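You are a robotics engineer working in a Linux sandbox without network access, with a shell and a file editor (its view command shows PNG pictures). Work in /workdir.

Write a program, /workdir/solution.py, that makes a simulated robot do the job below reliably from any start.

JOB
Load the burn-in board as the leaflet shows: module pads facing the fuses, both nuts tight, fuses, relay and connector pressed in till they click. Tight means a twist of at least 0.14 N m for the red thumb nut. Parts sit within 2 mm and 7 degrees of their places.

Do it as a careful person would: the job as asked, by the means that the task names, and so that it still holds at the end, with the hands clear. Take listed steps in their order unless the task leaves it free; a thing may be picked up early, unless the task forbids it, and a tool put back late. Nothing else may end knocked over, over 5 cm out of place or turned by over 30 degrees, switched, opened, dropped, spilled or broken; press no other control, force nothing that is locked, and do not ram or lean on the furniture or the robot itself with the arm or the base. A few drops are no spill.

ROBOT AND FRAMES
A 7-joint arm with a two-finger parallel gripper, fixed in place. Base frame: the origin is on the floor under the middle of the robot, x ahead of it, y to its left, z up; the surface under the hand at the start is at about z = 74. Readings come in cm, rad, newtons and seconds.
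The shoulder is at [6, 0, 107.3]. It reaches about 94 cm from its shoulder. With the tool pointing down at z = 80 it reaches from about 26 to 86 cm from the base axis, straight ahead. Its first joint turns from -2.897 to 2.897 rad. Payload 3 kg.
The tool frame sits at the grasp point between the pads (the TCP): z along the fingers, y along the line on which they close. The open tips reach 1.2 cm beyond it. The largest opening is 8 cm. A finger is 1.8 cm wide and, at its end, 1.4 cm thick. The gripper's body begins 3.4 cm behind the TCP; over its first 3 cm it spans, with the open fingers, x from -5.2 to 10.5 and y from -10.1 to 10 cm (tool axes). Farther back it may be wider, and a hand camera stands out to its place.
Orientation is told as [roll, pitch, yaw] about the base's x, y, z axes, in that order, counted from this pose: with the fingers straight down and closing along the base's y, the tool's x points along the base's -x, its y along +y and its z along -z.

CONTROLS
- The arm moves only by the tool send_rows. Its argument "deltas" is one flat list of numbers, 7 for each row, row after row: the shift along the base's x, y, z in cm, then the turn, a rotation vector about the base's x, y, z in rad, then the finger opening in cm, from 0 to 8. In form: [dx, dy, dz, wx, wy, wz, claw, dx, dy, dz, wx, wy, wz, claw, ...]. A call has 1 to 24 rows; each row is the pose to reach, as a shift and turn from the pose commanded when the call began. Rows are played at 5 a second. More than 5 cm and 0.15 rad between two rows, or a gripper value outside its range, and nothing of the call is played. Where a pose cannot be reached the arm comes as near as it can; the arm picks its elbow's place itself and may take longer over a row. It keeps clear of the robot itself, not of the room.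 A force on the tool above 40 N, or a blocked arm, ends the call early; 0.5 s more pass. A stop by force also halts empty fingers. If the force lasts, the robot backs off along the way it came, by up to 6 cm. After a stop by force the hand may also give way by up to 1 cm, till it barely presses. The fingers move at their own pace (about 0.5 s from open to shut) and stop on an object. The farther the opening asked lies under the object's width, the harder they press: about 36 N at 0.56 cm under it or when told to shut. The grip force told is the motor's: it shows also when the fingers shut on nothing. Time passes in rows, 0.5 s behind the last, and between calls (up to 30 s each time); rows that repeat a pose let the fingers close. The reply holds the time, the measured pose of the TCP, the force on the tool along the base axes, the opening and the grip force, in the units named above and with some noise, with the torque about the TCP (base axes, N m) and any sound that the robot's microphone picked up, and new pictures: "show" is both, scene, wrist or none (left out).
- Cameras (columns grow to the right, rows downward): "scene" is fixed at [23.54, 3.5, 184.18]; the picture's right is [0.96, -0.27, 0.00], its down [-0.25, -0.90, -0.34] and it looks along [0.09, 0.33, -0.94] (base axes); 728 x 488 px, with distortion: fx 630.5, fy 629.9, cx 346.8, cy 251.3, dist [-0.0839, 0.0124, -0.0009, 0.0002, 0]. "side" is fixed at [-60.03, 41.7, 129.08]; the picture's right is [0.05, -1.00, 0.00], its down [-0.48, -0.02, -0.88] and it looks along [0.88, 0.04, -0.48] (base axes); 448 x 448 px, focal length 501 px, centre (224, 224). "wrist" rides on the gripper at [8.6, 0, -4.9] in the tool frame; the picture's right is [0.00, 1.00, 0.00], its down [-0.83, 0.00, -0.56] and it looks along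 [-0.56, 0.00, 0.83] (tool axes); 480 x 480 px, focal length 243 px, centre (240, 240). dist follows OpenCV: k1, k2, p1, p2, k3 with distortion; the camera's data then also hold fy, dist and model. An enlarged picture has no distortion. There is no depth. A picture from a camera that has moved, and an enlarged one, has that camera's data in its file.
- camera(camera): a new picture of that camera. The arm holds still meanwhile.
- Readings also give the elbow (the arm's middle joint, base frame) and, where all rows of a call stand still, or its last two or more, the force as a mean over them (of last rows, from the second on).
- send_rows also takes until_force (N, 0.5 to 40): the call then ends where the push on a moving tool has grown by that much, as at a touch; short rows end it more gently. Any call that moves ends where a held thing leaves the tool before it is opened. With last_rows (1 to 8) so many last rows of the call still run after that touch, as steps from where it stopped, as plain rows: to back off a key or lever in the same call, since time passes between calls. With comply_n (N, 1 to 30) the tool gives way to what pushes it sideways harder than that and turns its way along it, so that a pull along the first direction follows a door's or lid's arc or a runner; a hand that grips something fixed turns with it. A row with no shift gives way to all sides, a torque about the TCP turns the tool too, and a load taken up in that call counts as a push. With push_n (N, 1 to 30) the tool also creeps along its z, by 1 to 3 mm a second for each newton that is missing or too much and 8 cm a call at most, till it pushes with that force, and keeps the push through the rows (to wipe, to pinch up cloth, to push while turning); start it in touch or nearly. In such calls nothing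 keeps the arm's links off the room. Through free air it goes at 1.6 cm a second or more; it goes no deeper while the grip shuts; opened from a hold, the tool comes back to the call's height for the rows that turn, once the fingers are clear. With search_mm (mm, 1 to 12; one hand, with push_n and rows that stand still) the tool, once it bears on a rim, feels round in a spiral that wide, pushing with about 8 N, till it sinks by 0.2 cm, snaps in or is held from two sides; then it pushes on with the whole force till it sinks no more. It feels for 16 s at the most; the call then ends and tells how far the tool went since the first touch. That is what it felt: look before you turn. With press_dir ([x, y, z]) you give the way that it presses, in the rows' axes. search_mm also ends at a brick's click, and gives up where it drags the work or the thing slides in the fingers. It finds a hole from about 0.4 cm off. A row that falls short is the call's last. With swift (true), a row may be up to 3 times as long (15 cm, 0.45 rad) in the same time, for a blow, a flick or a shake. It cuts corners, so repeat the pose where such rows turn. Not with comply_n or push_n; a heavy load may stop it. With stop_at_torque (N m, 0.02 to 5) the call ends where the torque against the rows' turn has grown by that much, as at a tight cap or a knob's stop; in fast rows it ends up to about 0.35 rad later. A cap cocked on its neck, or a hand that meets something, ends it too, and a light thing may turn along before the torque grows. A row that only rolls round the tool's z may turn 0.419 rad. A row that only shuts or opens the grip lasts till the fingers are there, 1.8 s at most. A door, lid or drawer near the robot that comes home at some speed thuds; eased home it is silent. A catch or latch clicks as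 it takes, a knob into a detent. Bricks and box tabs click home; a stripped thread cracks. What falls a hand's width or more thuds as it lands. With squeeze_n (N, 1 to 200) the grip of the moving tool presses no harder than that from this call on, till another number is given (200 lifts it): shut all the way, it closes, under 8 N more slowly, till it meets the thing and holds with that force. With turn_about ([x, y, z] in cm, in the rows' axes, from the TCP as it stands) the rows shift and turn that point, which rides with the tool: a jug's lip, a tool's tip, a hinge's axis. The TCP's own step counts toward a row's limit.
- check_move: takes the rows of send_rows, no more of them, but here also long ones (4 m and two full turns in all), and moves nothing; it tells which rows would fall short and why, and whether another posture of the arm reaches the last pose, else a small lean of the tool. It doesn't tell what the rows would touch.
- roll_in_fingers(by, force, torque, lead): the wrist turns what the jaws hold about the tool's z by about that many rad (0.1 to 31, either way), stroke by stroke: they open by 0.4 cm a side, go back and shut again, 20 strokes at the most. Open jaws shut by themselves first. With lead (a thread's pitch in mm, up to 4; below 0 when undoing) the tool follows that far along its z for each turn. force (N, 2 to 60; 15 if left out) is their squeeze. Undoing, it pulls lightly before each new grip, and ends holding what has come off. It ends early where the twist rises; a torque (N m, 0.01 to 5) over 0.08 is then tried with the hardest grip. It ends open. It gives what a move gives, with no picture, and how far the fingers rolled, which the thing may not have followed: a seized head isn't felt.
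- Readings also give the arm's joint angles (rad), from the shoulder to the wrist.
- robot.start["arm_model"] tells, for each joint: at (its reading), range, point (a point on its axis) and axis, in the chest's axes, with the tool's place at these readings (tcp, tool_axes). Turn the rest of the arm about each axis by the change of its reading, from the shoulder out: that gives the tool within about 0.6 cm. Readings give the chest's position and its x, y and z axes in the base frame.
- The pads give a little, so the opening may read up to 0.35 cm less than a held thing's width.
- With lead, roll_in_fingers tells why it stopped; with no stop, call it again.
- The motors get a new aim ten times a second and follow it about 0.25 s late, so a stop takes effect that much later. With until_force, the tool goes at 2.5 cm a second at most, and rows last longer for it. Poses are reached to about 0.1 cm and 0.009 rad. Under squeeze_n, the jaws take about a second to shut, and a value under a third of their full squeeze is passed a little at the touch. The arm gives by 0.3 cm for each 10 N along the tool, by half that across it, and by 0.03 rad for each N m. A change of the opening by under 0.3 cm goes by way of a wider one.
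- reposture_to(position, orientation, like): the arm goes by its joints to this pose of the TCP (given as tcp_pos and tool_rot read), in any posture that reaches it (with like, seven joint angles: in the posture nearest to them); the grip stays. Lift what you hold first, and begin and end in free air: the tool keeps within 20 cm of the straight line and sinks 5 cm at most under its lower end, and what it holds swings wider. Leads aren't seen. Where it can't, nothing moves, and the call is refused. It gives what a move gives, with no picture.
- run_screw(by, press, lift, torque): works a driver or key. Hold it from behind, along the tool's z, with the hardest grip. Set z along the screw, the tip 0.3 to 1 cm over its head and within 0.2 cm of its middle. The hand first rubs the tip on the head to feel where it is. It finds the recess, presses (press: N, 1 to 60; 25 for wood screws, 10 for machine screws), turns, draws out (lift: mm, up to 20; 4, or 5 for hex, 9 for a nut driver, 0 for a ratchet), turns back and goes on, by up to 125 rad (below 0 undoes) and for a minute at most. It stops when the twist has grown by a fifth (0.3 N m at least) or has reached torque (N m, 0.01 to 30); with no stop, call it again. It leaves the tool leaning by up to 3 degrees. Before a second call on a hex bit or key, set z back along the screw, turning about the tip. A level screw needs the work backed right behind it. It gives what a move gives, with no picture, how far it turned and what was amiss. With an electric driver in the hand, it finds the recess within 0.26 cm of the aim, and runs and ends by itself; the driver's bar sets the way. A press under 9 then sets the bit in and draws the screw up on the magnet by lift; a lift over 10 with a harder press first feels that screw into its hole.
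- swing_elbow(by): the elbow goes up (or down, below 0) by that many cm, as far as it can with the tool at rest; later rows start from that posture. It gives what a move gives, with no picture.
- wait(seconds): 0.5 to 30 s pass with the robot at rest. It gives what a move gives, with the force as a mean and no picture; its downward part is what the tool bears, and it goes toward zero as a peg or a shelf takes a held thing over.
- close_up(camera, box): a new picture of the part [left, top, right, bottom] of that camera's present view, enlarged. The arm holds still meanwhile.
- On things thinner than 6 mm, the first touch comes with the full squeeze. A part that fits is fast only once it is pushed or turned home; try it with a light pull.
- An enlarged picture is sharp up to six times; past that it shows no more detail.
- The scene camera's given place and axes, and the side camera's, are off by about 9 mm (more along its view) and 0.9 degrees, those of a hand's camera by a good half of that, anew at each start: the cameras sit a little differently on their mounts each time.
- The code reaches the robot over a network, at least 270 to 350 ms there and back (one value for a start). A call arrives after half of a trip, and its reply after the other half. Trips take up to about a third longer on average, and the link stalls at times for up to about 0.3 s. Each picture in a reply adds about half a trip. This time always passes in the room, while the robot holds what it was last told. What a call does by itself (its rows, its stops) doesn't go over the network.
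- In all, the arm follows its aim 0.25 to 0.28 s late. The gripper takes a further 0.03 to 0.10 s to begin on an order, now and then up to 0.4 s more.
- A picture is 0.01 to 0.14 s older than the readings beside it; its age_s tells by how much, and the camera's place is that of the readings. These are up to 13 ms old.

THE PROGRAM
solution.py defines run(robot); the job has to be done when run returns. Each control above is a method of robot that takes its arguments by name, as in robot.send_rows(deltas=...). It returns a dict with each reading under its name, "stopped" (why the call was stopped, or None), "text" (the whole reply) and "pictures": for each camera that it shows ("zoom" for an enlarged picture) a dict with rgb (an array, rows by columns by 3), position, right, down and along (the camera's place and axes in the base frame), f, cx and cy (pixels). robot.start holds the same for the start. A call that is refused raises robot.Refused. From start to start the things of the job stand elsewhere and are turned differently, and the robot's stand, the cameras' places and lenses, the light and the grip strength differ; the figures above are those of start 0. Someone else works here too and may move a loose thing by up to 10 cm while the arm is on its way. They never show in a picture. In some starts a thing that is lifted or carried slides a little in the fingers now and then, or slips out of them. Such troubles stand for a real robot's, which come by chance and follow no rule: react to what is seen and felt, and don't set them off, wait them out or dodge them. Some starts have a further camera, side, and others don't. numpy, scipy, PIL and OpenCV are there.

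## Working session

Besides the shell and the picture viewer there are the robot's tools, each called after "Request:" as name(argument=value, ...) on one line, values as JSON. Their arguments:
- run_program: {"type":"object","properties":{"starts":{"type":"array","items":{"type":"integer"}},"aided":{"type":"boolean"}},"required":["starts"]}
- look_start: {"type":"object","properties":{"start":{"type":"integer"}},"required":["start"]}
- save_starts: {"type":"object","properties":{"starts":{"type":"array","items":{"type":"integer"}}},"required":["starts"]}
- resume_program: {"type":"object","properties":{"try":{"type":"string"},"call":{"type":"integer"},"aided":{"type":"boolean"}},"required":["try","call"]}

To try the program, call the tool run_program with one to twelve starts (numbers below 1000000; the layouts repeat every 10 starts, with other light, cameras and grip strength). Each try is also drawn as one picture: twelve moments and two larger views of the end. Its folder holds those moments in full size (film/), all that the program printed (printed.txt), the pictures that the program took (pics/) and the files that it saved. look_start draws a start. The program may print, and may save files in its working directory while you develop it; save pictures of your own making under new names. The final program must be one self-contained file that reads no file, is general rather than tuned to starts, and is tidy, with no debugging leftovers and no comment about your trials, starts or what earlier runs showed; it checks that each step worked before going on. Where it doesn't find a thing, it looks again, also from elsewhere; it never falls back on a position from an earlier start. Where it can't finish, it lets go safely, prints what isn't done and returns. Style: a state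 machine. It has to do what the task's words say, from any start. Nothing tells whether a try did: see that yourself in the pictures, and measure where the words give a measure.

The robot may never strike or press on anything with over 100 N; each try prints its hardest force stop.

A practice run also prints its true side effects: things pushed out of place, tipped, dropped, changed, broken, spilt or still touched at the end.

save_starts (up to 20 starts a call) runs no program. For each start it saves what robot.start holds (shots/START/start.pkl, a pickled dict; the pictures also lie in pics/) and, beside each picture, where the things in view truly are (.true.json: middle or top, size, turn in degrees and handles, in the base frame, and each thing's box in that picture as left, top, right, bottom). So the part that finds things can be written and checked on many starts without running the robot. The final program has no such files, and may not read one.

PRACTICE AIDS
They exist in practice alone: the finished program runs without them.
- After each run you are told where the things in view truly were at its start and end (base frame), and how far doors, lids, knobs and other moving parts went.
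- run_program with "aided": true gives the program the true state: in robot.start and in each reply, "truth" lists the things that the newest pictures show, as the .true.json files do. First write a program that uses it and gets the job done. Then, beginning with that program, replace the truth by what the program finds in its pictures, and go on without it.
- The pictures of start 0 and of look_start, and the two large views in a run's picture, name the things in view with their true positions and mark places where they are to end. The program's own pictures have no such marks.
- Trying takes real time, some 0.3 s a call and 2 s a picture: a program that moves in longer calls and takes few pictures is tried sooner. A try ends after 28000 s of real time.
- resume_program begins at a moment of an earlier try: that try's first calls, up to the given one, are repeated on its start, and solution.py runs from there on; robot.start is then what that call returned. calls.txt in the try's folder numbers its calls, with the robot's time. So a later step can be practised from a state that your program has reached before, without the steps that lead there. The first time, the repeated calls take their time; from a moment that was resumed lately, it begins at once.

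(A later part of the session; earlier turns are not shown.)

```bash
cd /workdir; cat src/40_arm*; grep -n "def comes_free" -A48 src/50_job*
```

```text
# ----------------------------------------------------------------------------------------- arm

TOOL_DOWN, DOWNWARD = np.diag([-1.0, 1.0, -1.0]), [0, 0, -1]
CAMERA = Pose((8.6, 0, -4.96), np.array([(0, 1, 0), (-0.8268, 0, -0.5625), (-0.5625, 0, 0.8268)]).T)
CAMERA_FOCAL, CAMERA_SIZE = 242.6, 480
ROW_SHIFT, ROW_TURN, ROW_ROLL, ROWS_A_CALL = 4.5, 0.14, 0.41, 20
TWIST_MIDDLE = 0.785  # the middle of the last joint's range, as a yaw counted from the arm's own heading


def tool_rotation(yaw, lean=(0, 0, 0)):
    return turn(lean) @ turn(EZ * yaw) @ TOOL_DOWN


def lean_and_yaw(rot):
    lean = align(-EZ, rot[:, 2])
    return turn_vector(lean), heading((lean.T @ rot @ TOOL_DOWN)[:, 0])


def nearest_turn(angle, near):
    return near + (angle - near + np.pi) % (2 * np.pi) - np.pi


class Waypoint(namedtuple("Waypoint", "pos lean yaw")):
    """A tool pose whose yaw keeps count of whole turns, so that the last joint stays in its range."""

    def at_least(self, z):
        return self._replace(pos=np.r_[self.pos[:2], max(self.pos[2], z)])


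def rows_through(waypoints):
    """Poses a row apart along straight lines between waypoints, with a pause at each."""
    poses = []
    for start, end in zip(waypoints, waypoints[1:]):
        shift, lean, yaw = (b - a for a, b in zip(start, end))
        count = int(np.ceil(max(np.linalg.norm(shift) / ROW_SHIFT, (np.linalg.norm(lean) + abs(yaw)) / ROW_TURN) - 1e-3))
        poses += [Pose(start.pos + shift * t, tool_rotation(start.yaw + yaw * t, start.lean + lean * t))
                  for t in np.minimum(np.arange(1, count + 2) / max(count, 1), 1)] if count else []
    return poses


class Kinematics:
    """The arm's joints, to tell beforehand whether and how a pose can be reached."""

    def __init__(self, start):
        model = start["arm_model"]
        chest = Pose(start["chest position"], np.array(start["chest axes"]).T)
        self.zero, self.limits = np.array(model["at"]), np.array(model["range"])
        self.points, self.axes = chest @ model["point"], unit(np.array(model["axis"]) @ chest.rot.T)
        self.tool = chest @ Pose(model["tcp"], np.array(model["tool_axes"]).T)
        self.shoulder = self.points[0]

    def forward(self, joints):
        """The tool's pose, and a point on and the direction of each joint's axis."""
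        moved, points, axes = Pose(), [], []
        for angle, point, axis in zip(joints - self.zero, self.points, self.axes):
            points.append(moved @ point)
            axes.append(moved.rot @ axis)
            rot = turn(axis * angle)
            moved = moved @ Pose(point - rot @ point, rot)
        return moved @ self.tool, np.array(points), np.array(axes)

    def azimuth(self, point):
        return heading(point - self.shoulder)

    def distance(self, point):
        return float(np.linalg.norm((point - self.shoulder)[:2]))

    def solve(self, pose):
        """Joint angles for a pose, clear of the limits and in the arm's usual posture; or None."""
        azimuth = self.azimuth(pose.pos - 20 * pose.rot[:, 2])
        twist = nearest_turn(lean_and_yaw(pose.rot)[1] - azimuth, TWIST_MIDDLE)
        low, high = self.limits[:, 0] + 0.1, self.limits[:, 1] - 0.1
        low[[2, 4]], high[[2, 4]] = (-0.6, -1.4), (0.6, 1.4)
        joints = np.clip([azimuth, 0.5, 0, 2.0, 0, 0.6, -twist], low, high)
        weight = np.array([1, 1, 1, 30, 30, 30])
        for _ in range(25):
            tool, points, axes = self.forward(joints)
            error = tool.step_to(pose) * weight
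            if np.linalg.norm(error) < 0.05:
                return joints
            ease = np.array([1, 1, 0.3, 1, 1, 1, 1]) * np.where((joints <= low) | (joints >= high), 0.05, 1)
            slopes = np.c_[np.cross(axes, tool.pos - points), axes].T * weight[:, None] * ease
            step = ease * (slopes.T @ np.linalg.solve(slopes @ slopes.T + 2 * np.eye(6), error))
            joints = np.clip(joints + step / max(1, np.abs(step).max() / 0.4), low, high)
        return None


class Arm:
    """Moves and pictures, in absolute poses."""

    def __init__(self, robot):
        self.robot = robot
        self.reading = robot.start
        self.kinematics = Kinematics(robot.start)
        self.camera, self.bias, self.ties = CAMERA, np.zeros(3), []
        self.mount, self.gain = Pose(), 1.0
        self.aim = self.pose
        self.opening = min(self.width, 8.0)
        self.snapped = False  # whether a catch has been heard to take

    @property
    def pose(self):
        rot = Rotation.from_euler("xyz", self.reading["tool_rot"]).as_matrix()
        return Pose(self.reading["tcp_pos"] + self.bias, rot @ TOOL_DOWN)

    @property
    def joints(self):
        return np.array(self.reading["joint angles"])

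    @property
    def width(self):
        return self.reading["width"]

    @property
    def force(self):
        return np.array(self.reading.get("mean force", self.reading["ft_force"]))

    @property
    def twist(self):
        return self.reading["ft_torque"][2]

    def call(self, control, **arguments):
        """Run a control that leaves the tool at a place of its own choosing."""
        self.reading = getattr(self.robot, control)(**arguments)
        self.aim = self.pose
        self.snapped |= any(sound in str(self.reading.get("heard")) for sound in ("snap", "click"))
        return self.reading

    def play(self, poses, **options):
        """Send poses as rows; gives the reason for a stop, or None."""
        while poses:
            rows, poses = poses[:ROWS_A_CALL], poses[ROWS_A_CALL:]
            deltas = [float(value) for pose in rows for value in (*self.aim.step_to(pose), self.opening)]
            stopped = self.call("send_rows", deltas=deltas, **options)["stopped"]
            if stopped and "left the tool" in stopped and self.opening > 0:
                # The part was let go on purpose, so the move goes on from the nearest row.
                gaps = [np.linalg.norm(self.aim.step_to(pose) * (1, 1, 1, 30, 30, 30)) for pose in rows]
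                poses = rows[np.argmin(gaps):] + poses
            elif stopped:
                return stopped
            elif "push_n" not in options:
                self.aim = rows[-1]
        return None

    def line(self, goal, pace=ROW_SHIFT, **options):
        """Go straight from the commanded pose to a goal, by `pace` cm a row."""
        step = self.aim.step_to(goal)
        count = int(max(np.linalg.norm(step[:3]) / pace, np.linalg.norm(step[3:]) / ROW_TURN)) + 1
        return self.play([self.aim.nudged(step * row / count) for row in range(1, count + 1)], **options)

    def shift(self, height, pace=ROW_SHIFT, **options):
        return self.line(self.aim.raised(height), pace, **options)

    def through(self, waypoints):
        """Go through free air by way of waypoints."""
        stopped = self.play(rows_through(waypoints))
        lag = self.aim.step_to(self.pose)
        self.aim = self.aim.nudged(lag * (0.3 if np.linalg.norm(lag[:3]) < 1 else 1))
        return stopped

    def waypoint(self, pose, joints):
        """A pose as a waypoint, with the yaw on the turn that these joint angles give it."""
        lean, yaw = lean_and_yaw(pose.rot)
        return Waypoint(pose.pos, lean, nearest_turn(yaw, self.kinematics.azimuth(pose.pos) - joints[6]))

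    def rear(self, height):
        """Lift the tool, by a swing about the shoulder where the wrist is at its end."""
        kinematics, top = self.kinematics, self.pose.pos[2] + height
        stopped = self.shift(height)
        if stopped or self.pose.pos[2] > top - 1:
            return stopped
        self.aim = self.pose
        axis = unit(np.cross(self.aim.pos - kinematics.shoulder, EZ))
        angle = (top - self.aim.pos[2]) / kinematics.distance(self.aim.pos)
        return self.line(self.aim.swung(turn(axis * angle), kinematics.shoulder), until_force=8)

    def reposture(self, goals):
        """Go by the joints to the first goal that the arm finds a way to in its usual posture; gives a stop's reason."""
        for goal in goals:
            joints, angles = self.kinematics.solve(goal), Rotation.from_matrix(goal.rot @ TOOL_DOWN).as_euler("xyz")
            if joints is not None:
                with suppress(self.robot.Refused):
                    return self.call("reposture_to", position=(goal.pos - self.bias).tolist(),
                                     orientation=angles.tolist(), like=joints.tolist())["stopped"]
        return None

    def settle(self, goal, tolerance, tries=4):
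        """Work off the joints' stiction until the tool stands over the goal."""
        for _ in range(tries):
            error = self.pose.step_to(goal)
            twisted = np.linalg.norm(error[3:]) > 0.009
            if np.linalg.norm(error[:2]) < tolerance and abs(error[2]) < 3 * tolerance and not twisted:
                break
            self.play([self.aim.nudged(error * np.repeat([0.7, 0.7 * twisted], 3))])

    def roll(self, angle, opening, shift=None, pace=ROW_ROLL, **options):
        """Shift, set the fingers and then turn the tool about the vertical; gives the reason for a stop, or None."""
        rows = [] if shift is None else [(*shift, 0, 0, 0, self.opening)]
        shift = np.zeros(3) if shift is None else shift
        rows += [(*shift, 0, 0, yaw, opening) for yaw in np.linspace(0, angle, int(abs(angle) / pace) + 2)]
        start, self.opening = self.aim, opening
        if not self.call("send_rows", deltas=[float(value) for row in rows for value in row], **options)["stopped"]:
            self.aim = start.nudged(np.array(rows[-1][:6]))
        return self.reading["stopped"]

    def grip(self, opening, **options):
        self.opening = float(np.clip(opening, 0, 8))
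        return self.play([self.aim], **options)

    def bear_down(self, force, **options):
        """Push straight down with a force for a while."""
        return self.play([self.aim] * 5, push_n=force, press_dir=DOWNWARD, **options)

    def look(self, point=None, half=None):
        """A picture from the hand, enlarged to show `half` cm to each side of a point."""
        if point is None:
            picture = self.robot.camera(camera="wrist")["pictures"]["wrist"]
        else:
            local = (self.pose @ self.camera @ self.mount).inv @ point
            scale = CAMERA_FOCAL / max(local[2], 3.0)
            size = np.clip(half * scale, CAMERA_SIZE / 12, CAMERA_SIZE / 2)
            middle = np.clip(CAMERA_SIZE / 2 + local[:2] * scale, size, CAMERA_SIZE - size)
            corners = [float(value) for value in (*(middle - size), *(middle + size))]
            picture = self.robot.close_up(camera="wrist", box=corners)["pictures"]["zoom"]
        view = View(picture, self.mount, self.gain)
        self.tie(view.told)
        view.tool = view.told @ self.camera.inv
        view.blockers = [(fingers(self.width), view.tool)]
        return view

    def tie(self, told):
        """Work out, from all the pictures so far, the camera's told pose on the tool and the bias of the tool's reading."""
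        rot = self.pose.rot
        self.ties.append((np.c_[rot, EX, EY], told.pos - self.reading["tcp_pos"], rot.T @ told.rot))
        slopes, gaps, rots = map(np.array, zip(*self.ties))
        x = least_squares(lambda x: np.r_[(slopes @ x - gaps).ravel(), x[3:]], np.r_[self.camera.pos, 0, 0],
                          loss="soft_l1", f_scale=0.03).x
        self.camera, self.bias = Pose(x[:3], Rotation.from_matrix(rots).mean().as_matrix()), np.r_[x[3:], 0]
306:    def comes_free(self, height):
307-        """Lift the part and weigh it; tells whether nothing else hangs on the fingers."""
308-        arm, weight = self.arm, EZ * PLATE_WEIGHT * (self.part.kind is PLATE)
309-        self.check(arm.shift(height, height / 2.5))
310-        self.check(arm.call("wait", seconds=0.7)["stopped"])
311-        return np.linalg.norm(arm.force + weight) < 1.2
312-
313-    def work_loose(self):
314-        """Free a part that has caught on its tray by twisting it to and fro, and lay it in the open."""
315-        arm, part = self.arm, self.part
316-        twists = np.outer(np.sin(np.arange(1, 17) * np.pi / 4), FREE[5]) * (WIGGLE if part.kind.round else WIGGLE / 8)
317-
318-        def lower():
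319-            arm.shift(self.taken_at.pos[2] - 0.7 - arm.aim.pos[2], 0.3, until_force=6)
320-
321-        arm.line(self.taken_at, 0.5, until_force=8)
322-        for _ in range(4):
323-            arm.play([arm.aim.nudged(twist) for twist in twists], push_n=5, press_dir=DOWNWARD)
324-            self.check(arm.shift(0.7, 0.3))
325-            self.check(arm.play([arm.aim.nudged(twist) for twist in twists]))
326-            for _ in range(2):
327-                lower()
328-                if self.comes_free(0.7) and self.comes_free(2.0):
329-                    self.move = self.move._replace(target=part.kind.resting(part.pose.rot, self.planner.spots()[0]))
330-                    return self.lay_down
331-            lower()
332-        self.let_go()
333-        raise Setback("the part is caught on something")
334-
335-    def lay_down(self):
336-        """Lay the part down at a better place."""
337-        self.travel((self.move.target @ self.held.inv).raised(2.5))
338-        self.set_down(self.move.target @ self.held.inv)
339-        self.tries += 0.5
340-        return self.choose
341-
342-    def look_in_hand(self, guesses=None, spread=HELD_SPREAD):
343-        """See how the part sits in the fingers, where it may have slid down; gives the picture."""
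344-        arm, part = self.arm, self.part
345-        down = unit(EZ - arm.pose.rot[2])
346-        guesses = guesses or [self.held.shifted(down * slide) for slide in (0, 0.3, 0.6, 0.9)]
347-        view = arm.look(arm.pose @ self.held @ part.kind.shape.middle, max(part.kind.shape.radius + 1, 5.5))
348-        part.pose = view.tool @ self.held
349-        if not self.world.locate_in_hand(part, view, [view.tool @ guess for guess in guesses], spread):
350-            raise Setback("the part does not sit well in the fingers")
351-        self.held = view.tool.inv @ part.pose
352-        return view
353-
354-    def set_down(self, goal):
```

Request:
run_program(starts=[170,171,172,173,174,175,176,177,658,179,668,164])

```text
start 170: the program ran to its end; ended at 1235 s after 745 calls; force stops 0; side effects: none; picture: runs/055_start170/film.png
truly, at the start (base frame, cm): camera module middle [-0.7, 50.8, 75.3], turned -158.0 degrees; lens hood middle [20.2, 34.3, 74.9], turned -172.0 degrees; camera module middle [25.2, 73.0, 75.3], turned 90.0 degrees; lens hood middle [26.8, 29.6, 74.9], turned 61.0 degrees; camera module middle [23.3, 62.5, 75.8], turned -45.0 degrees; lens hood middle [4.3, 57.1, 75.4], turned 162.0 degrees; camera module middle [15.9, 77.6, 75.3], turned 144.0 degrees; lens hood middle [11.6, 37.1, 74.9], turned 1.0 degrees; camera module middle [4.3, 47.3, 75.3], turned 174.0 degrees; lens hood middle [-5.2, 57.4, 74.9], turned -19.0 degrees; camera module middle [13.0, 55.0, 75.8], turned -174.0 degrees; lens hood middle [29.1, 24.3, 74.9], turned -103.0 degrees; hold-down plate middle [56.6, 27.2, 76.5], turned -45.0 degrees; red thumb nut middle [40.2, 51.3, 74.7], turned 122.0 degrees; red thumb nut middle [44.5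, 13.0, 75.2], turned -146.0 degrees; purple blade fuse middle [57.7, 12.9, 74.8], turned -38.0 degrees
truly, at the end (base frame, cm): camera module middle [30.7, 51.4, 77.0], turned -44.0 degrees; lens hood middle [35.3, 46.8, 78.3], turned 158.0 degrees; camera module middle [27.0, 47.8, 77.0], turned -44.0 degrees; lens hood middle [27.2, 47.6, 78.4], turned 91.0 degrees; camera module middle [35.1, 47.1, 77.0], turned -44.0 degrees; lens hood middle [30.9, 51.1, 78.3], turned -47.0 degrees; camera module middle [35.9, 39.1, 77.0], turned -44.0 degrees; lens hood middle [39.8, 42.6, 78.4], turned 3.0 degrees; camera module middle [31.4, 43.4, 77.0], turned -44.0 degrees; lens hood middle [36.2, 38.9, 78.4], turned -19.0 degrees; camera module middle [39.5, 42.8, 77.0], turned -44.0 degrees; lens hood middle [31.7, 43.1, 78.4], turned -163.0 degrees; hold-down plate middle [33.5, 45.0, 80.3], turned -44.0 degrees; red thumb nut middle [25.8, 52.5, 80.4], turned -54.0 degrees; red thumb nut middle [41.3, 37.5, 80.5], turned -179.0 degrees; purple blade fuse middle [20.6, 45.9, 76.6], turned -44.0 degrees
module 1: in place
module 2: in place
module 3: in place
module 4: in place
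module 5: the part has slipped out of the fingers
module 5: in place
module 6: in place
hood 1: in place
hood 2: in place
hood 3: in place
hood 4: in place
hood 5: in place
hood 6: in place
plate: in place
nut 1: in place
nut 2: in place
running nut 2 down: 0.12 N m
tightening nut 1: 0.23 N m
tightening nut 2: 0.22 N m
purple fuse: clicked home
orange fuse: the part has slipped out of the fingers
orange fuse: clicked home
red fuse: clicked home
relay: clicked home
connector: clicked home

start 171: the program ran to its end; ended at 683 s after 318 calls; force stops 0; side effects: none; picture: runs/055_start171/film.png
truly, at the start (base frame, cm): camera module middle [65.8, 45.2, 75.3], turned -92.0 degrees; lens hood middle [50.6, 50.6, 74.9], turned 160.0 degrees; camera module middle [36.8, 28.9, 75.8], turned -109.0 degrees; lens hood middle [34.7, 20.9, 74.9], turned -111.0 degrees; camera module middle [30.7, 32.5, 75.3], turned -165.0 degrees; lens hood middle [38.7, 49.8, 74.9], turned -163.0 degrees; camera module middle [44.2, 48.3, 75.3], turned 150.0 degrees; lens hood middle [65.2, 32.3, 74.9], turned -97.0 degrees; camera module middle [60.5, 45.6, 75.3], turned 104.0 degrees; lens hood middle [29.2, 13.0, 74.9], turned -179.0 degrees; camera module middle [46.2, 40.4, 75.8], turned 163.0 degrees; lens hood middle [34.1, 16.9, 74.9], turned -146.0 degrees; hold-down plate middle [58.2, -28.0, 76.5], turned -48.0 degrees; red thumb nut middle [33.3, 4.9, 74.7], turned -13.0 degrees; red thumb nut middle [38.9, -37.2, 74.7], turned 27.0 degrees; purple blade fuse middle [44.6, -36.9, 74.3], turned -94.0 degrees
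truly, at the end (base frame, cm): camera module middle [65.8, 45.2, 75.3], turned -92.0 degrees; lens hood middle [50.6, 50.6, 74.9], turned 160.0 degrees; camera module middle [36.8, 28.9, 75.8], turned -109.0 degrees; lens hood middle [34.7, 20.9, 74.9], turned -111.0 degrees; camera module middle [52.0, 14.9, 76.7], turned -123.0 degrees; lens hood middle [38.7, 49.8, 74.9], turned -163.0 degrees; camera module middle [44.2, 48.3, 75.3], turned 150.0 degrees; lens hood middle [65.2, 32.3, 74.9], turned -97.0 degrees; camera module middle [33.1, -40.0, 75.3], turned -60.0 degrees; lens hood middle [29.2, 13.0, 74.9], turned -179.0 degrees; camera module middle [46.2, 40.4, 75.8], turned 163.0 degrees; lens hood middle [34.1, 16.9, 74.9], turned -146.0 degrees; hold-down plate middle [58.2, -28.0, 76.5], turned -48.0 degrees; red thumb nut middle [33.3, 4.9, 74.7], turned -13.0 degrees; red thumb nut middle [38.9, -37.2, 74.7], turned 27.0 degrees; purple blade fuse middle [44.6, -36.9, 74.3], turned -94.0 degrees
module 1: the part has slipped out of the fingers
module 1: the part is not found where it was seen
module 1: the part is not found where it was seen
not done: module 1
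not done: module 2
not done: module 3
not done: module 4
not done: module 5
not done: module 6
not done: hood 1
not done: hood 2
not done: hood 3
not done: hood 4
not done: hood 5
not done: hood 6
not done: plate
not done: nut 1
not done: running nut 1 down
not done: nut 2
not done: running nut 2 down
not done: tightening nut 1
not done: tightening nut 2
not done: purple fuse
not done: orange fuse
not done: red fuse
not done: relay
not done: connector

start 172: the program ran to its end; ended at 1104 s after 641 calls; force stops 1, the hardest at 40 N; side effects: none; picture: runs/055_start172/film.png
truly, at the start (base frame, cm): camera module middle [-1.3, 67.1, 75.3], turned -78.0 degrees; lens hood middle [4.9, 45.0, 74.9], turned 165.0 degrees; camera module middle [20.2, 82.0, 75.3], turned -113.0 degrees; lens hood middle [20.5, 36.4, 74.9], turned 5.0 degrees; camera module middle [18.1, 55.7, 75.8], turned -21.0 degrees; lens hood middle [0.1, 50.4, 74.9], turned 50.0 degrees; camera module middle [-8.1, 62.8, 75.3], turned 44.0 degrees; lens hood middle [17.6, 38.8, 74.9], turned -157.0 degrees; camera module middle [14.1, 51.8, 75.8], turned -121.0 degrees; lens hood middle [3.4, 71.6, 74.9], turned 89.0 degrees; camera module middle [23.9, 75.1, 75.3], turned 152.0 degrees; lens hood middle [8.9, 41.4, 74.9], turned -117.0 degrees; hold-down plate middle [56.6, 27.2, 76.5], turned -45.0 degrees; red thumb nut middle [31.3, 21.2, 74.7], turned 110.0 degrees; red thumb nut middle [49.3, 7.4, 75.2], turned 87.0 degrees; purple blade fuse middle [41.3, 15.6, 74.8], turned -21.0 degrees
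truly, at the end (base frame, cm): camera module middle [31.6, 43.4, 77.0], turned -45.0 degrees; lens hood middle [35.5, 46.9, 78.4], turned 135.0 degrees; camera module middle [35.9, 39.0, 77.0], turned -45.0 degrees; lens hood middle [39.8, 42.5, 78.4], turned 5.0 degrees; camera module middle [30.9, 51.4, 77.0], turned -45.0 degrees; lens hood middle [27.5, 47.4, 78.3], turned 78.0 degrees; camera module middle [35.2, 47.1, 77.0], turned -45.0 degrees; lens hood middle [31.9, 43.1, 78.4], turned 172.0 degrees; camera module middle [27.2, 47.7, 77.0], turned -45.0 degrees; lens hood middle [36.2, 38.8, 78.4], turned 88.0 degrees; camera module middle [39.6, 42.7, 77.0], turned -46.0 degrees; lens hood middle [31.1, 51.2, 78.3], turned -177.0 degrees; hold-down plate middle [33.7, 45.0, 80.4], turned 135.0 degrees; red thumb nut middle [26.1, 52.6, 80.3], turned 46.0 degrees; red thumb nut middle [41.3, 37.2, 80.6], turned 13.0 degrees; purple blade fuse middle [20.8, 46.0, 76.6], turned -45.0 degrees
module 1: in place
module 2: in place
module 3: in place
module 4: in place
module 5: in place
module 6: in place
hood 1: in place
hood 2: in place
hood 3: in place
hood 4: in place
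hood 5: in place
hood 6: in place
plate: in place
nut 1: in place
nut 2: in place
running nut 2 down: 0.23 N m
tightening nut 1: 0.23 N m
tightening nut 2: 0.25 N m
purple fuse: the fingers closed to 2.68 cm, not on the part
purple fuse: clicked home
orange fuse: clicked home
red fuse: clicked home
relay: clicked home
connector: clicked home

start 173: the program ran to its end; ended at 1103 s after 645 calls; force stops 0; side effects: none; picture: runs/055_start173/film.png
truly, at the start (base frame, cm): camera module middle [78.7, 5.9, 75.3], turned 63.0 degrees; lens hood middle [59.1, -4.5, 75.4], turned -13.0 degrees; camera module middle [63.6, -8.8, 75.8], turned 86.0 degrees; lens hood middle [52.1, -0.2, 74.9], turned -16.0 degrees; camera module middle [72.1, 13.0, 75.3], turned 140.0 degrees; lens hood middle [58.6, 9.4, 74.9], turned -87.0 degrees; camera module middle [45.0, -6.1, 75.3], turned 144.0 degrees; lens hood middle [81.5, -1.5, 74.9], turned 3.0 degrees; camera module middle [86.4, -11.5, 75.3], turned -85.0 degrees; lens hood middle [39.0, -11.7, 74.9], turned 65.0 degrees; camera module middle [41.9, -15.3, 75.3], turned -132.0 degrees; lens hood middle [68.4, -24.1, 74.7], turned -37.0 degrees; hold-down plate middle [25.8, -58.6, 76.0], turned -31.0 degrees; red thumb nut middle [38.5, -50.4, 75.2], turned -144.0 degrees; red thumb nut middle [34.2, -23.5, 74.7], turned -89.0 degrees; purple blade fuse middle [36.5, -19.6, 74.3], turned -37.0 degrees
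truly, at the end (base frame, cm): camera module middle [50.5, -24.5, 77.0], turned -135.0 degrees; lens hood middle [50.2, -24.7, 78.3], turned -14.0 degrees; camera module middle [54.9, -20.1, 77.0], turned -135.0 degrees; lens hood middle [49.4, -32.8, 78.4], turned -16.0 degrees; camera module middle [49.7, -32.5, 77.0], turned -135.0 degrees; lens hood middle [54.7, -20.4, 78.3], turned -56.0 degrees; camera module middle [54.1, -28.2, 77.0], turned -135.0 degrees; lens hood middle [58.3, -24.2, 78.3], turned 33.0 degrees; camera module middle [46.1, -28.9, 77.0], turned -135.0 degrees; lens hood middle [53.8, -28.5, 78.3], turned 34.0 degrees; camera module middle [58.6, -23.9, 77.0], turned -135.0 degrees; lens hood middle [45.8, -29.1, 78.3], turned -83.0 degrees; hold-down plate middle [52.0, -26.6, 80.3], turned 45.0 degrees; red thumb nut middle [59.7, -19.0, 80.4], turned 64.0 degrees; red thumb nut middle [44.4, -34.3, 80.4], turned 28.0 degrees; purple blade fuse middle [53.1, -13.7, 76.6], turned -135.0 degrees
module 1: in place
module 2: in place
module 3: in place
module 4: in place
module 5: in place
module 6: in place
hood 1: in place
hood 2: in place
hood 3: in place
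hood 4: in place
hood 5: in place
hood 6: in place
plate: in place
nut 1: in place
nut 2: in place
running nut 2 down: 0.11 N m
tightening nut 1: 0.23 N m
tightening nut 2: 0.22 N m
purple fuse: clicked home
orange fuse: clicked home
red fuse: clicked home
relay: clicked home
connector: clicked home

start 174: the program ran to its end; ended at 1424 s after 794 calls; force stops 1, the hardest at 40 N; side effects: none; picture: runs/055_start174/film.png
truly, at the start (base frame, cm): camera module middle [46.4, 41.2, 75.8], turned 87.0 degrees; lens hood middle [34.6, 22.6, 74.9], turned -172.0 degrees; camera module middle [37.2, 32.5, 75.8], turned 74.0 degrees; lens hood middle [45.8, 53.4, 74.9], turned -140.0 degrees; camera module middle [34.0, 17.8, 75.3], turned 95.0 degrees; lens hood middle [43.4, 46.7, 75.4], turned -166.0 degrees; camera module middle [31.5, 43.2, 75.3], turned 74.0 degrees; lens hood middle [32.0, 38.3, 74.9], turned 116.0 degrees; camera module middle [66.4, 48.3, 75.3], turned -152.0 degrees; lens hood middle [40.1, 42.2, 75.4], turned -117.0 degrees; camera module middle [64.2, 41.7, 75.3], turned -146.0 degrees; lens hood middle [33.9, 7.1, 74.9], turned -74.0 degrees; hold-down plate middle [60.5, -17.1, 76.1], turned -165.0 degrees; red thumb nut middle [49.9, -36.2, 74.7], turned 105.0 degrees; red thumb nut middle [32.0, 2.4, 74.7], turned -179.0 degrees; purple blade fuse middle [45.2, -25.1, 74.8], turned 35.0 degrees
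truly, at the end (base frame, cm): camera module middle [48.3, 19.5, 77.0], turned -90.0 degrees; lens hood middle [53.4, 12.9, 78.3], turned -172.0 degrees; camera module middle [53.4, 7.1, 77.0], turned -90.0 degrees; lens hood middle [48.2, 13.0, 78.3], turned -140.0 degrees; camera module middle [53.4, 13.3, 77.0], turned -90.0 degrees; lens hood middle [48.3, 19.1, 78.4], turned -136.0 degrees; camera module middle [48.2, 7.2, 77.0], turned -90.0 degrees; lens hood middle [53.4, 6.8, 78.3], turned 116.0 degrees; camera module middle [53.4, 19.6, 77.0], turned -90.0 degrees; lens hood middle [53.4, 19.2, 78.3], turned -177.0 degrees; camera module middle [48.2, 13.3, 77.0], turned -91.0 degrees; lens hood middle [48.3, 6.8, 78.3], turned -73.0 degrees; hold-down plate middle [50.9, 12.9, 80.3], turned -90.0 degrees; red thumb nut middle [50.8, 23.7, 80.4], turned 9.0 degrees; red thumb nut middle [50.8, 2.1, 80.4], turned 130.0 degrees; purple blade fuse middle [42.4, 22.7, 76.6], turned -90.0 degrees
module 1: in place
module 2: in place
module 3: in place
module 4: in place
module 5: the part is not found where it was seen
module 5: the part has slipped out of the fingers
module 5: the part has slipped out of the fingers
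module 5: in place
module 6: in place
hood 1: in place
hood 2: in place
hood 3: in place
hood 4: in place
hood 5: in place
hood 6: in place
plate: in place
nut 1: in place
nut 2: in place
running nut 2 down: 0.12 N m
tightening nut 1: 0.22 N m
tightening nut 2: 0.23 N m
purple fuse: clicked home
orange fuse: clicked home
red fuse: clicked home
relay: the part has slipped out of the fingers
relay: clicked home
connector: the part has slipped out of the fingers
connector: clicked home

start 175: the program ran to its end; ended at 1192 s after 690 calls; force stops 0; side effects: none; picture: runs/055_start175/film.png
truly, at the start (base frame, cm): camera module middle [16.2, 51.7, 75.3], turned -6.0 degrees; lens hood middle [33.4, 73.0, 74.9], turned -131.0 degrees; camera module middle [-4.4, 72.0, 75.3], turned -96.0 degrees; lens hood middle [6.2, 71.8, 75.4], turned 149.0 degrees; camera module middle [25.5, 74.5, 75.8], turned -45.0 degrees; lens hood middle [24.5, 47.5, 74.9], turned 80.0 degrees; camera module middle [1.1, 81.7, 75.3], turned 1.0 degrees; lens hood middle [21.5, 43.3, 74.9], turned 15.0 degrees; camera module middle [-1.4, 63.4, 75.3], turned 33.0 degrees; lens hood middle [6.9, 59.5, 74.9], turned 105.0 degrees; camera module middle [28.5, 84.0, 75.3], turned 19.0 degrees; lens hood middle [12.6, 72.8, 75.4], turned 134.0 degrees; hold-down plate middle [66.3, 33.2, 76.5], turned 111.0 degrees; red thumb nut middle [62.8, 15.5, 74.7], turned -103.0 degrees; red thumb nut middle [47.3, 23.7, 75.2], turned -78.0 degrees; purple blade fuse middle [46.7, 17.7, 74.3], turned 149.0 degrees
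truly, at the end (base frame, cm): camera module middle [43.2, 53.6, 77.0], turned -45.0 degrees; lens hood middle [43.5, 53.3, 78.4], turned -131.0 degrees; camera module middle [34.5, 62.4, 77.0], turned -45.0 degrees; lens hood middle [35.5, 53.9, 78.3], turned 148.0 degrees; camera module middle [30.9, 58.7, 77.0], turned -45.0 degrees; lens hood middle [39.3, 57.7, 78.3], turned 79.0 degrees; camera module middle [35.2, 54.2, 77.0], turned -45.0 degrees; lens hood middle [31.2, 58.4, 78.3], turned 45.0 degrees; camera module middle [39.0, 58.0, 77.0], turned -45.0 degrees; lens hood middle [39.9, 49.6, 78.3], turned 106.0 degrees; camera module middle [39.6, 49.9, 77.0], turned -45.0 degrees; lens hood middle [34.7, 62.1, 78.3], turned -75.0 degrees; hold-down plate middle [37.4, 55.9, 80.3], turned 135.0 degrees; red thumb nut middle [29.7, 63.5, 80.4], turned 73.0 degrees; red thumb nut middle [45.0, 48.2, 80.4], turned 3.0 degrees; purple blade fuse middle [24.4, 56.8, 76.6], turned -44.0 degrees
module 1: in place
module 2: in place
module 3: in place
module 4: in place
module 5: the part is not found where it was seen
module 5: in place
module 6: in place
hood 1: in place
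hood 2: in place
hood 3: in place
hood 4: in place
hood 5: in place
hood 6: in place
plate: in place
nut 1: in place
nut 2: in place
running nut 2 down: 0.11 N m
tightening nut 1: 0.23 N m
tightening nut 2: 0.27 N m
purple fuse: clicked home
orange fuse: the fuse has caught on the plate
orange fuse: clicked home
red fuse: clicked home
relay: clicked home
connector: clicked home

start 176: the program ran to its end; ended at 1137 s after 663 calls; force stops 2, the hardest at 40 N; side effects: none; picture: runs/055_start176/film.png
truly, at the start (base frame, cm): camera module middle [60.7, 49.3, 75.8], turned -90.0 degrees; lens hood middle [63.0, 54.8, 74.9], turned 51.0 degrees; camera module middle [51.1, 47.4, 75.8], turned 155.0 degrees; lens hood middle [69.4, 54.8, 74.9], turned 60.0 degrees; camera module middle [39.3, 28.2, 75.3], turned -75.0 degrees; lens hood middle [41.9, 47.3, 75.4], turned -93.0 degrees; camera module middle [68.8, 47.5, 75.3], turned 59.0 degrees; lens hood middle [60.3, 43.2, 75.4], turned 5.0 degrees; camera module middle [52.5, 58.3, 75.3], turned 119.0 degrees; lens hood middle [36.2, 20.2, 74.9], turned -51.0 degrees; camera module middle [65.0, 16.2, 75.3], turned 103.0 degrees; lens hood middle [39.4, 23.9, 74.9], turned -5.0 degrees; hold-down plate middle [50.9, -31.6, 76.2], turned -2.0 degrees; red thumb nut middle [40.5, 5.8, 74.7], turned 70.0 degrees; red thumb nut middle [41.6, -17.3, 75.2], turned 87.0 degrees; purple blade fuse middle [53.8, -19.3, 74.8], turned -128.0 degrees
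truly, at the end (base frame, cm): camera module middle [53.2, 24.6, 77.0], turned -91.0 degrees; lens hood middle [53.2, 24.3, 78.3], turned -9.0 degrees; camera module middle [58.3, 18.4, 77.0], turned -90.0 degrees; lens hood middle [53.1, 18.1, 78.3], turned 61.0 degrees; camera module middle [58.3, 24.6, 77.0], turned -90.0 degrees; lens hood middle [58.3, 24.3, 78.3], turned 116.0 degrees; camera module middle [53.1, 12.3, 77.0], turned -90.0 degrees; lens hood middle [53.0, 11.9, 78.4], turned -74.0 degrees; camera module middle [58.3, 12.2, 77.0], turned -90.0 degrees; lens hood middle [58.3, 18.0, 78.3], turned -51.0 degrees; camera module middle [53.1, 18.4, 77.0], turned -90.0 degrees; lens hood middle [58.2, 11.8, 78.3], turned -35.0 degrees; hold-down plate middle [55.7, 18.1, 80.3], turned 90.0 degrees; red thumb nut middle [55.8, 28.8, 80.4], turned -154.0 degrees; red thumb nut middle [55.7, 7.2, 80.4], turned 158.0 degrees; purple blade fuse middle [47.4, 27.9, 76.7], turned -90.0 degrees
module 1: in place
module 2: in place
module 3: in place
module 4: in place
module 5: in place
module 6: in place
hood 1: in place
hood 2: in place
hood 3: in place
hood 4: in place
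hood 5: the part does not sit well in the fingers
hood 5: in place
hood 6: in place
plate: in place
nut 1: in place
nut 2: in place
running nut 2 down: 0.13 N m
tightening nut 1: 0.26 N m
tightening nut 2: 0.25 N m
purple fuse: clicked home
orange fuse: clicked home
red fuse: clicked home
relay: clicked home
connector: clicked home

start 177: the program ran to its end; ended at 1279 s after 770 calls; force stops 0; side effects: none; picture: runs/055_start177/film.png
truly, at the start (base frame, cm): camera module middle [48.2, 58.6, 75.3], turned 136.0 degrees; lens hood middle [38.8, 59.0, 74.9], turned 58.0 degrees; camera module middle [35.4, 49.6, 75.3], turned -123.0 degrees; lens hood middle [35.2, 33.8, 74.9], turned 116.0 degrees; camera module middle [34.8, 17.6, 75.3], turned 84.0 degrees; lens hood middle [65.9, 44.8, 74.9], turned -175.0 degrees; camera module middle [44.7, 39.3, 75.8], turned -180.0 degrees; lens hood middle [37.7, 23.2, 74.9], turned 167.0 degrees; camera module middle [55.4, 59.9, 75.3], turned -59.0 degrees; lens hood middle [41.2, 15.6, 74.9], turned -61.0 degrees; camera module middle [51.4, 36.8, 75.8], turned -5.0 degrees; lens hood middle [37.7, 9.6, 74.9], turned -57.0 degrees; hold-down plate middle [59.4, -16.7, 76.5], turned -87.0 degrees; red thumb nut middle [36.1, 3.1, 74.7], turned -66.0 degrees; red thumb nut middle [42.0, -25.5, 74.7], turned -40.0 degrees; purple blade fuse middle [53.1, 0.0, 74.8], turned -50.0 degrees
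truly, at the end (base frame, cm): camera module middle [53.3, 12.0, 77.0], turned -90.0 degrees; lens hood middle [58.6, 24.0, 78.3], turned 177.0 degrees; camera module middle [58.5, 18.1, 77.0], turned -90.0 degrees; lens hood middle [58.6, 11.5, 78.4], turned 86.0 degrees; camera module middle [58.6, 24.4, 77.0], turned -90.0 degrees; lens hood middle [53.5, 24.0, 78.3], turned -145.0 degrees; camera module middle [53.4, 18.1, 77.0], turned -90.0 degrees; lens hood middle [53.4, 11.6, 78.3], turned 138.0 degrees; camera module middle [53.4, 24.3, 77.0], turned -90.0 degrees; lens hood middle [58.5, 17.7, 78.3], turned -62.0 degrees; camera module middle [58.5, 11.9, 77.0], turned -90.0 degrees; lens hood middle [53.4, 17.7, 78.3], turned -58.0 degrees; hold-down plate middle [56.0, 17.7, 80.3], turned 90.0 degrees; red thumb nut middle [55.8, 7.0, 80.4], turned -4.0 degrees; red thumb nut middle [56.0, 28.6, 80.4], turned 136.0 degrees; purple blade fuse middle [47.6, 27.6, 76.6], turned -90.0 degrees
module 1: in place
module 2: in place
module 3: in place
module 4: in place
module 5: the part is not found where it was seen
module 5: in place
module 6: in place
hood 1: in place
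hood 2: in place
hood 3: in place
hood 4: in place
hood 5: in place
hood 6: in place
plate: in place
nut 1: in place
nut 2: in place
running nut 2 down: 0.10 N m
tightening nut 1: 0.22 N m
tightening nut 2: 0.23 N m
purple fuse: clicked home
orange fuse: clicked home
red fuse: clicked home
relay: clicked home
connector: clicked home

start 658: the program ran to its end; ended at 1117 s after 673 calls; force stops 0; side effects: none; picture: runs/055_start658/film.png
truly, at the start (base frame, cm): camera module middle [30.8, 72.3, 75.3], turned -130.0 degrees; lens hood middle [26.5, 61.2, 75.5], turned -153.0 degrees; camera module middle [13.8, 44.6, 75.8], turned -177.0 degrees; lens hood middle [30.1, 21.2, 74.9], turned -5.0 degrees; camera module middle [54.1, 38.1, 75.3], turned -46.0 degrees; lens hood middle [14.0, 33.2, 74.9], turned 34.0 degrees; camera module middle [8.2, 64.4, 75.3], turned 50.0 degrees; lens hood middle [14.9, 37.7, 74.9], turned 149.0 degrees; camera module middle [20.3, 71.1, 75.3], turned 28.0 degrees; lens hood middle [17.8, 35.9, 74.9], turned 65.0 degrees; camera module middle [21.7, 30.1, 75.3], turned -109.0 degrees; lens hood middle [7.2, 43.7, 74.9], turned -38.0 degrees; hold-down plate middle [71.5, 21.6, 76.0], turned 56.0 degrees; red thumb nut middle [54.4, 19.8, 75.2], turned -13.0 degrees; red thumb nut middle [43.5, 6.5, 74.7], turned -33.0 degrees; purple blade fuse middle [33.6, 17.2, 74.3], turned 73.0 degrees
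truly, at the end (base frame, cm): camera module middle [38.7, 36.6, 77.0], turned -45.0 degrees; lens hood middle [43.4, 32.1, 78.4], turned 121.0 degrees; camera module middle [43.2, 32.3, 77.0], turned -45.0 degrees; lens hood middle [34.6, 40.7, 78.3], turned -5.0 degrees; camera module middle [46.9, 35.8, 77.0], turned -45.0 degrees; lens hood middle [42.7, 39.9, 78.3], turned 60.0 degrees; camera module middle [42.5, 40.2, 77.0], turned -45.0 degrees; lens hood middle [39.0, 36.3, 78.3], turned 149.0 degrees; camera module middle [34.4, 41.0, 77.0], turned -45.0 degrees; lens hood middle [38.3, 44.4, 78.3], turned 6.0 degrees; camera module middle [38.1, 44.7, 77.0], turned -45.0 degrees; lens hood middle [47.1, 35.5, 78.3], turned -38.0 degrees; hold-down plate middle [41.0, 38.1, 80.3], turned 135.0 degrees; red thumb nut middle [33.3, 45.8, 80.4], turned 150.0 degrees; red thumb nut middle [48.6, 30.5, 80.4], turned 57.0 degrees; purple blade fuse middle [28.0, 39.2, 76.6], turned -45.0 degrees
module 1: in place
module 2: in place
module 3: the part has slipped out of the fingers
module 3: in place
module 4: in place
module 5: in place
module 6: in place
hood 1: in place
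hood 2: in place
hood 3: in place
hood 4: in place
hood 5: in place
hood 6: in place
plate: in place
nut 1: in place
nut 2: in place
running nut 2 down: 0.11 N m
tightening nut 1: 0.22 N m
tightening nut 2: 0.26 N m
purple fuse: clicked home
orange fuse: clicked home
red fuse: clicked home
relay: clicked home
connector: clicked home

start 179: the program ran to its end; ended at 1145 s after 658 calls; force stops 3, the hardest at 40 N; side effects: none; picture: runs/055_start179/film.png
truly, at the start (base frame, cm): camera module middle [60.3, 11.8, 75.8], turned -117.0 degrees; lens hood middle [63.5, 20.5, 74.9], turned 121.0 degrees; camera module middle [70.1, -1.6, 75.8], turned -135.0 degrees; lens hood middle [61.3, 23.0, 74.9], turned 23.0 degrees; camera module middle [70.9, 24.5, 75.3], turned 131.0 degrees; lens hood middle [88.8, -8.1, 74.9], turned 44.0 degrees; camera module middle [46.5, 12.9, 75.3], turned -177.0 degrees; lens hood middle [76.8, -5.0, 74.9], turned -75.0 degrees; camera module middle [37.5, -5.2, 75.3], turned -50.0 degrees; lens hood middle [79.6, 4.2, 74.9], turned 126.0 degrees; camera module middle [54.5, 18.5, 75.3], turned -54.0 degrees; lens hood middle [59.9, 3.6, 75.4], turned 131.0 degrees; hold-down plate middle [28.8, -46.1, 76.5], turned -126.0 degrees; red thumb nut middle [11.1, -32.5, 75.2], turned 132.0 degrees; red thumb nut middle [10.5, -43.3, 74.7], turned 119.0 degrees; purple blade fuse middle [24.1, -23.1, 74.8], turned -126.0 degrees
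truly, at the end (base frame, cm): camera module middle [46.3, -22.1, 77.0], turned -135.0 degrees; lens hood middle [46.9, -14.4, 78.3], turned 60.0 degrees; camera module middle [42.7, -18.4, 77.0], turned -135.0 degrees; lens hood middle [50.4, -18.0, 78.3], turned 54.0 degrees; camera module middle [47.1, -14.1, 77.0], turned -135.0 degrees; lens hood middle [46.0, -22.3, 78.3], turned 15.0 degrees; camera module middle [55.1, -13.4, 77.0], turned -135.0 degrees; lens hood middle [51.3, -9.8, 78.4], turned -46.0 degrees; camera module middle [50.6, -17.8, 77.0], turned -135.0 degrees; lens hood middle [42.4, -18.7, 78.3], turned 66.0 degrees; camera module middle [51.5, -9.7, 77.0], turned -135.0 degrees; lens hood middle [54.8, -13.6, 78.3], turned 69.0 degrees; hold-down plate middle [48.6, -16.3, 80.3], turned -135.0 degrees; red thumb nut middle [40.9, -23.8, 80.4], turned 106.0 degrees; red thumb nut middle [56.3, -8.6, 80.4], turned 17.0 degrees; purple blade fuse middle [49.7, -3.3, 76.6], turned -135.0 degrees
module 1: in place
module 2: in place
module 3: in place
module 4: in place
module 5: in place
module 6: in place
hood 1: in place
hood 2: in place
hood 3: in place
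hood 4: in place
hood 5: in place
hood 6: in place
plate: in place
nut 1: in place
nut 2: in place
running nut 2 down: 0.13 N m
tightening nut 1: 0.22 N m
tightening nut 2: stopped in row 2: the force on the tool passed its limit at 40 N (the readings are from after the stop)
tightening nut 2: 0.22 N m
purple fuse: clicked home
orange fuse: clicked home
red fuse: clicked home
relay: clicked home
connector: clicked home

start 668: the program ran to its end; ended at 1094 s after 650 calls; force stops 0; side effects: none; picture: runs/055_start668/film.png
truly, at the start (base frame, cm): camera module middle [30.8, 72.3, 75.3], turned -130.0 degrees; lens hood middle [26.5, 61.2, 75.5], turned -153.0 degrees; camera module middle [13.8, 44.6, 75.8], turned -177.0 degrees; lens hood middle [30.1, 21.2, 74.9], turned -5.0 degrees; camera module middle [54.1, 38.1, 75.3], turned -46.0 degrees; lens hood middle [14.0, 33.2, 74.9], turned 34.0 degrees; camera module middle [8.2, 64.4, 75.3], turned 50.0 degrees; lens hood middle [14.9, 37.7, 74.9], turned 149.0 degrees; camera module middle [20.3, 71.1, 75.3], turned 28.0 degrees; lens hood middle [17.8, 35.9, 74.9], turned 65.0 degrees; camera module middle [21.7, 30.1, 75.3], turned -109.0 degrees; lens hood middle [7.2, 43.7, 74.9], turned -38.0 degrees; hold-down plate middle [71.5, 21.5, 76.0], turned 56.0 degrees; red thumb nut middle [54.4, 19.8, 75.2], turned -13.0 degrees; red thumb nut middle [43.5, 6.5, 74.7], turned -33.0 degrees; purple blade fuse middle [33.6, 17.2, 74.3], turned 73.0 degrees
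truly, at the end (base frame, cm): camera module middle [38.8, 36.4, 77.0], turned -45.0 degrees; lens hood middle [43.4, 31.8, 78.3], turned 150.0 degrees; camera module middle [46.8, 35.6, 77.0], turned -46.0 degrees; lens hood middle [39.1, 36.2, 78.3], turned -6.0 degrees; camera module middle [43.1, 32.0, 77.0], turned -46.0 degrees; lens hood middle [47.1, 35.3, 78.3], turned 33.0 degrees; camera module middle [42.5, 40.0, 77.0], turned -46.0 degrees; lens hood middle [42.7, 39.7, 78.3], turned 149.0 degrees; camera module middle [34.5, 40.9, 77.0], turned -46.0 degrees; lens hood middle [34.8, 40.7, 78.3], turned 5.0 degrees; camera module middle [38.2, 44.4, 77.0], turned -46.0 degrees; lens hood middle [38.4, 44.1, 78.3], turned -39.0 degrees; hold-down plate middle [40.9, 37.9, 80.3], turned 134.0 degrees; red thumb nut middle [33.4, 45.7, 80.4], turned 159.0 degrees; red thumb nut middle [48.5, 30.2, 80.4], turned 48.0 degrees; purple blade fuse middle [28.1, 39.1, 76.6], turned -45.0 degrees
module 1: in place
module 2: in place
module 3: in place
module 4: in place
module 5: in place
module 6: in place
hood 1: in place
hood 2: in place
hood 3: in place
hood 4: in place
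hood 5: in place
hood 6: in place
plate: in place
nut 1: in place
nut 2: in place
running nut 2 down: 0.10 N m
tightening nut 1: 0.22 N m
tightening nut 2: 0.31 N m
purple fuse: clicked home
orange fuse: clicked home
red fuse: clicked home
relay: clicked home
connector: clicked home

start 164: the program ran to its end; ended at 1153 s after 657 calls; force stops 2, the hardest at 40 N; side effects: none; picture: runs/055_start164/film.png
truly, at the start (base frame, cm): camera module middle [46.4, 41.2, 75.8], turned 87.0 degrees; lens hood middle [34.6, 22.6, 74.9], turned -172.0 degrees; camera module middle [37.2, 32.5, 75.8], turned 74.0 degrees; lens hood middle [45.8, 53.4, 74.9], turned -140.0 degrees; camera module middle [34.0, 17.8, 75.3], turned 95.0 degrees; lens hood middle [43.4, 46.7, 75.4], turned -166.0 degrees; camera module middle [31.5, 43.2, 75.3], turned 74.0 degrees; lens hood middle [32.0, 38.3, 74.9], turned 116.0 degrees; camera module middle [66.4, 48.3, 75.3], turned -152.0 degrees; lens hood middle [40.1, 42.2, 75.4], turned -117.0 degrees; camera module middle [64.2, 41.7, 75.3], turned -146.0 degrees; lens hood middle [33.9, 7.1, 74.9], turned -74.0 degrees; hold-down plate middle [60.5, -17.1, 76.1], turned -165.0 degrees; red thumb nut middle [49.9, -36.2, 74.7], turned 105.0 degrees; red thumb nut middle [32.0, 2.4, 74.7], turned -179.0 degrees; purple blade fuse middle [45.2, -25.1, 74.8], turned 35.0 degrees
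truly, at the end (base frame, cm): camera module middle [48.4, 19.5, 77.0], turned -91.0 degrees; lens hood middle [53.5, 13.0, 78.3], turned -173.0 degrees; camera module middle [53.4, 7.1, 77.0], turned -90.0 degrees; lens hood middle [48.4, 19.2, 78.4], turned -111.0 degrees; camera module middle [53.5, 13.3, 77.0], turned -90.0 degrees; lens hood middle [48.3, 13.0, 78.3], turned -166.0 degrees; camera module middle [48.2, 7.1, 77.0], turned -91.0 degrees; lens hood middle [53.4, 6.7, 78.3], turned 115.0 degrees; camera module middle [53.5, 19.4, 77.0], turned -90.0 degrees; lens hood middle [53.6, 19.0, 78.3], turned 96.0 degrees; camera module middle [48.3, 13.3, 77.0], turned -90.0 degrees; lens hood middle [48.2, 6.7, 78.3], turned -74.0 degrees; hold-down plate middle [50.9, 12.8, 80.3], turned -90.0 degrees; red thumb nut middle [51.0, 23.7, 80.4], turned 30.0 degrees; red thumb nut middle [50.8, 2.1, 80.4], turned -44.0 degrees; purple blade fuse middle [42.6, 22.8, 76.6], turned -91.0 degrees
module 1: in place
module 2: in place
module 3: in place
module 4: in place
module 5: in place
module 6: in place
hood 1: in place
hood 2: in place
hood 3: in place
hood 4: in place
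hood 5: in place
hood 6: in place
plate: in place
nut 1: in place
nut 2: in place
running nut 2 down: 0.15 N m
tightening nut 1: 0.22 N m
tightening nut 2: 0.29 N m
purple fuse: clicked home
orange fuse: clicked home
red fuse: clicked home
relay: clicked home
connector: clicked home
```

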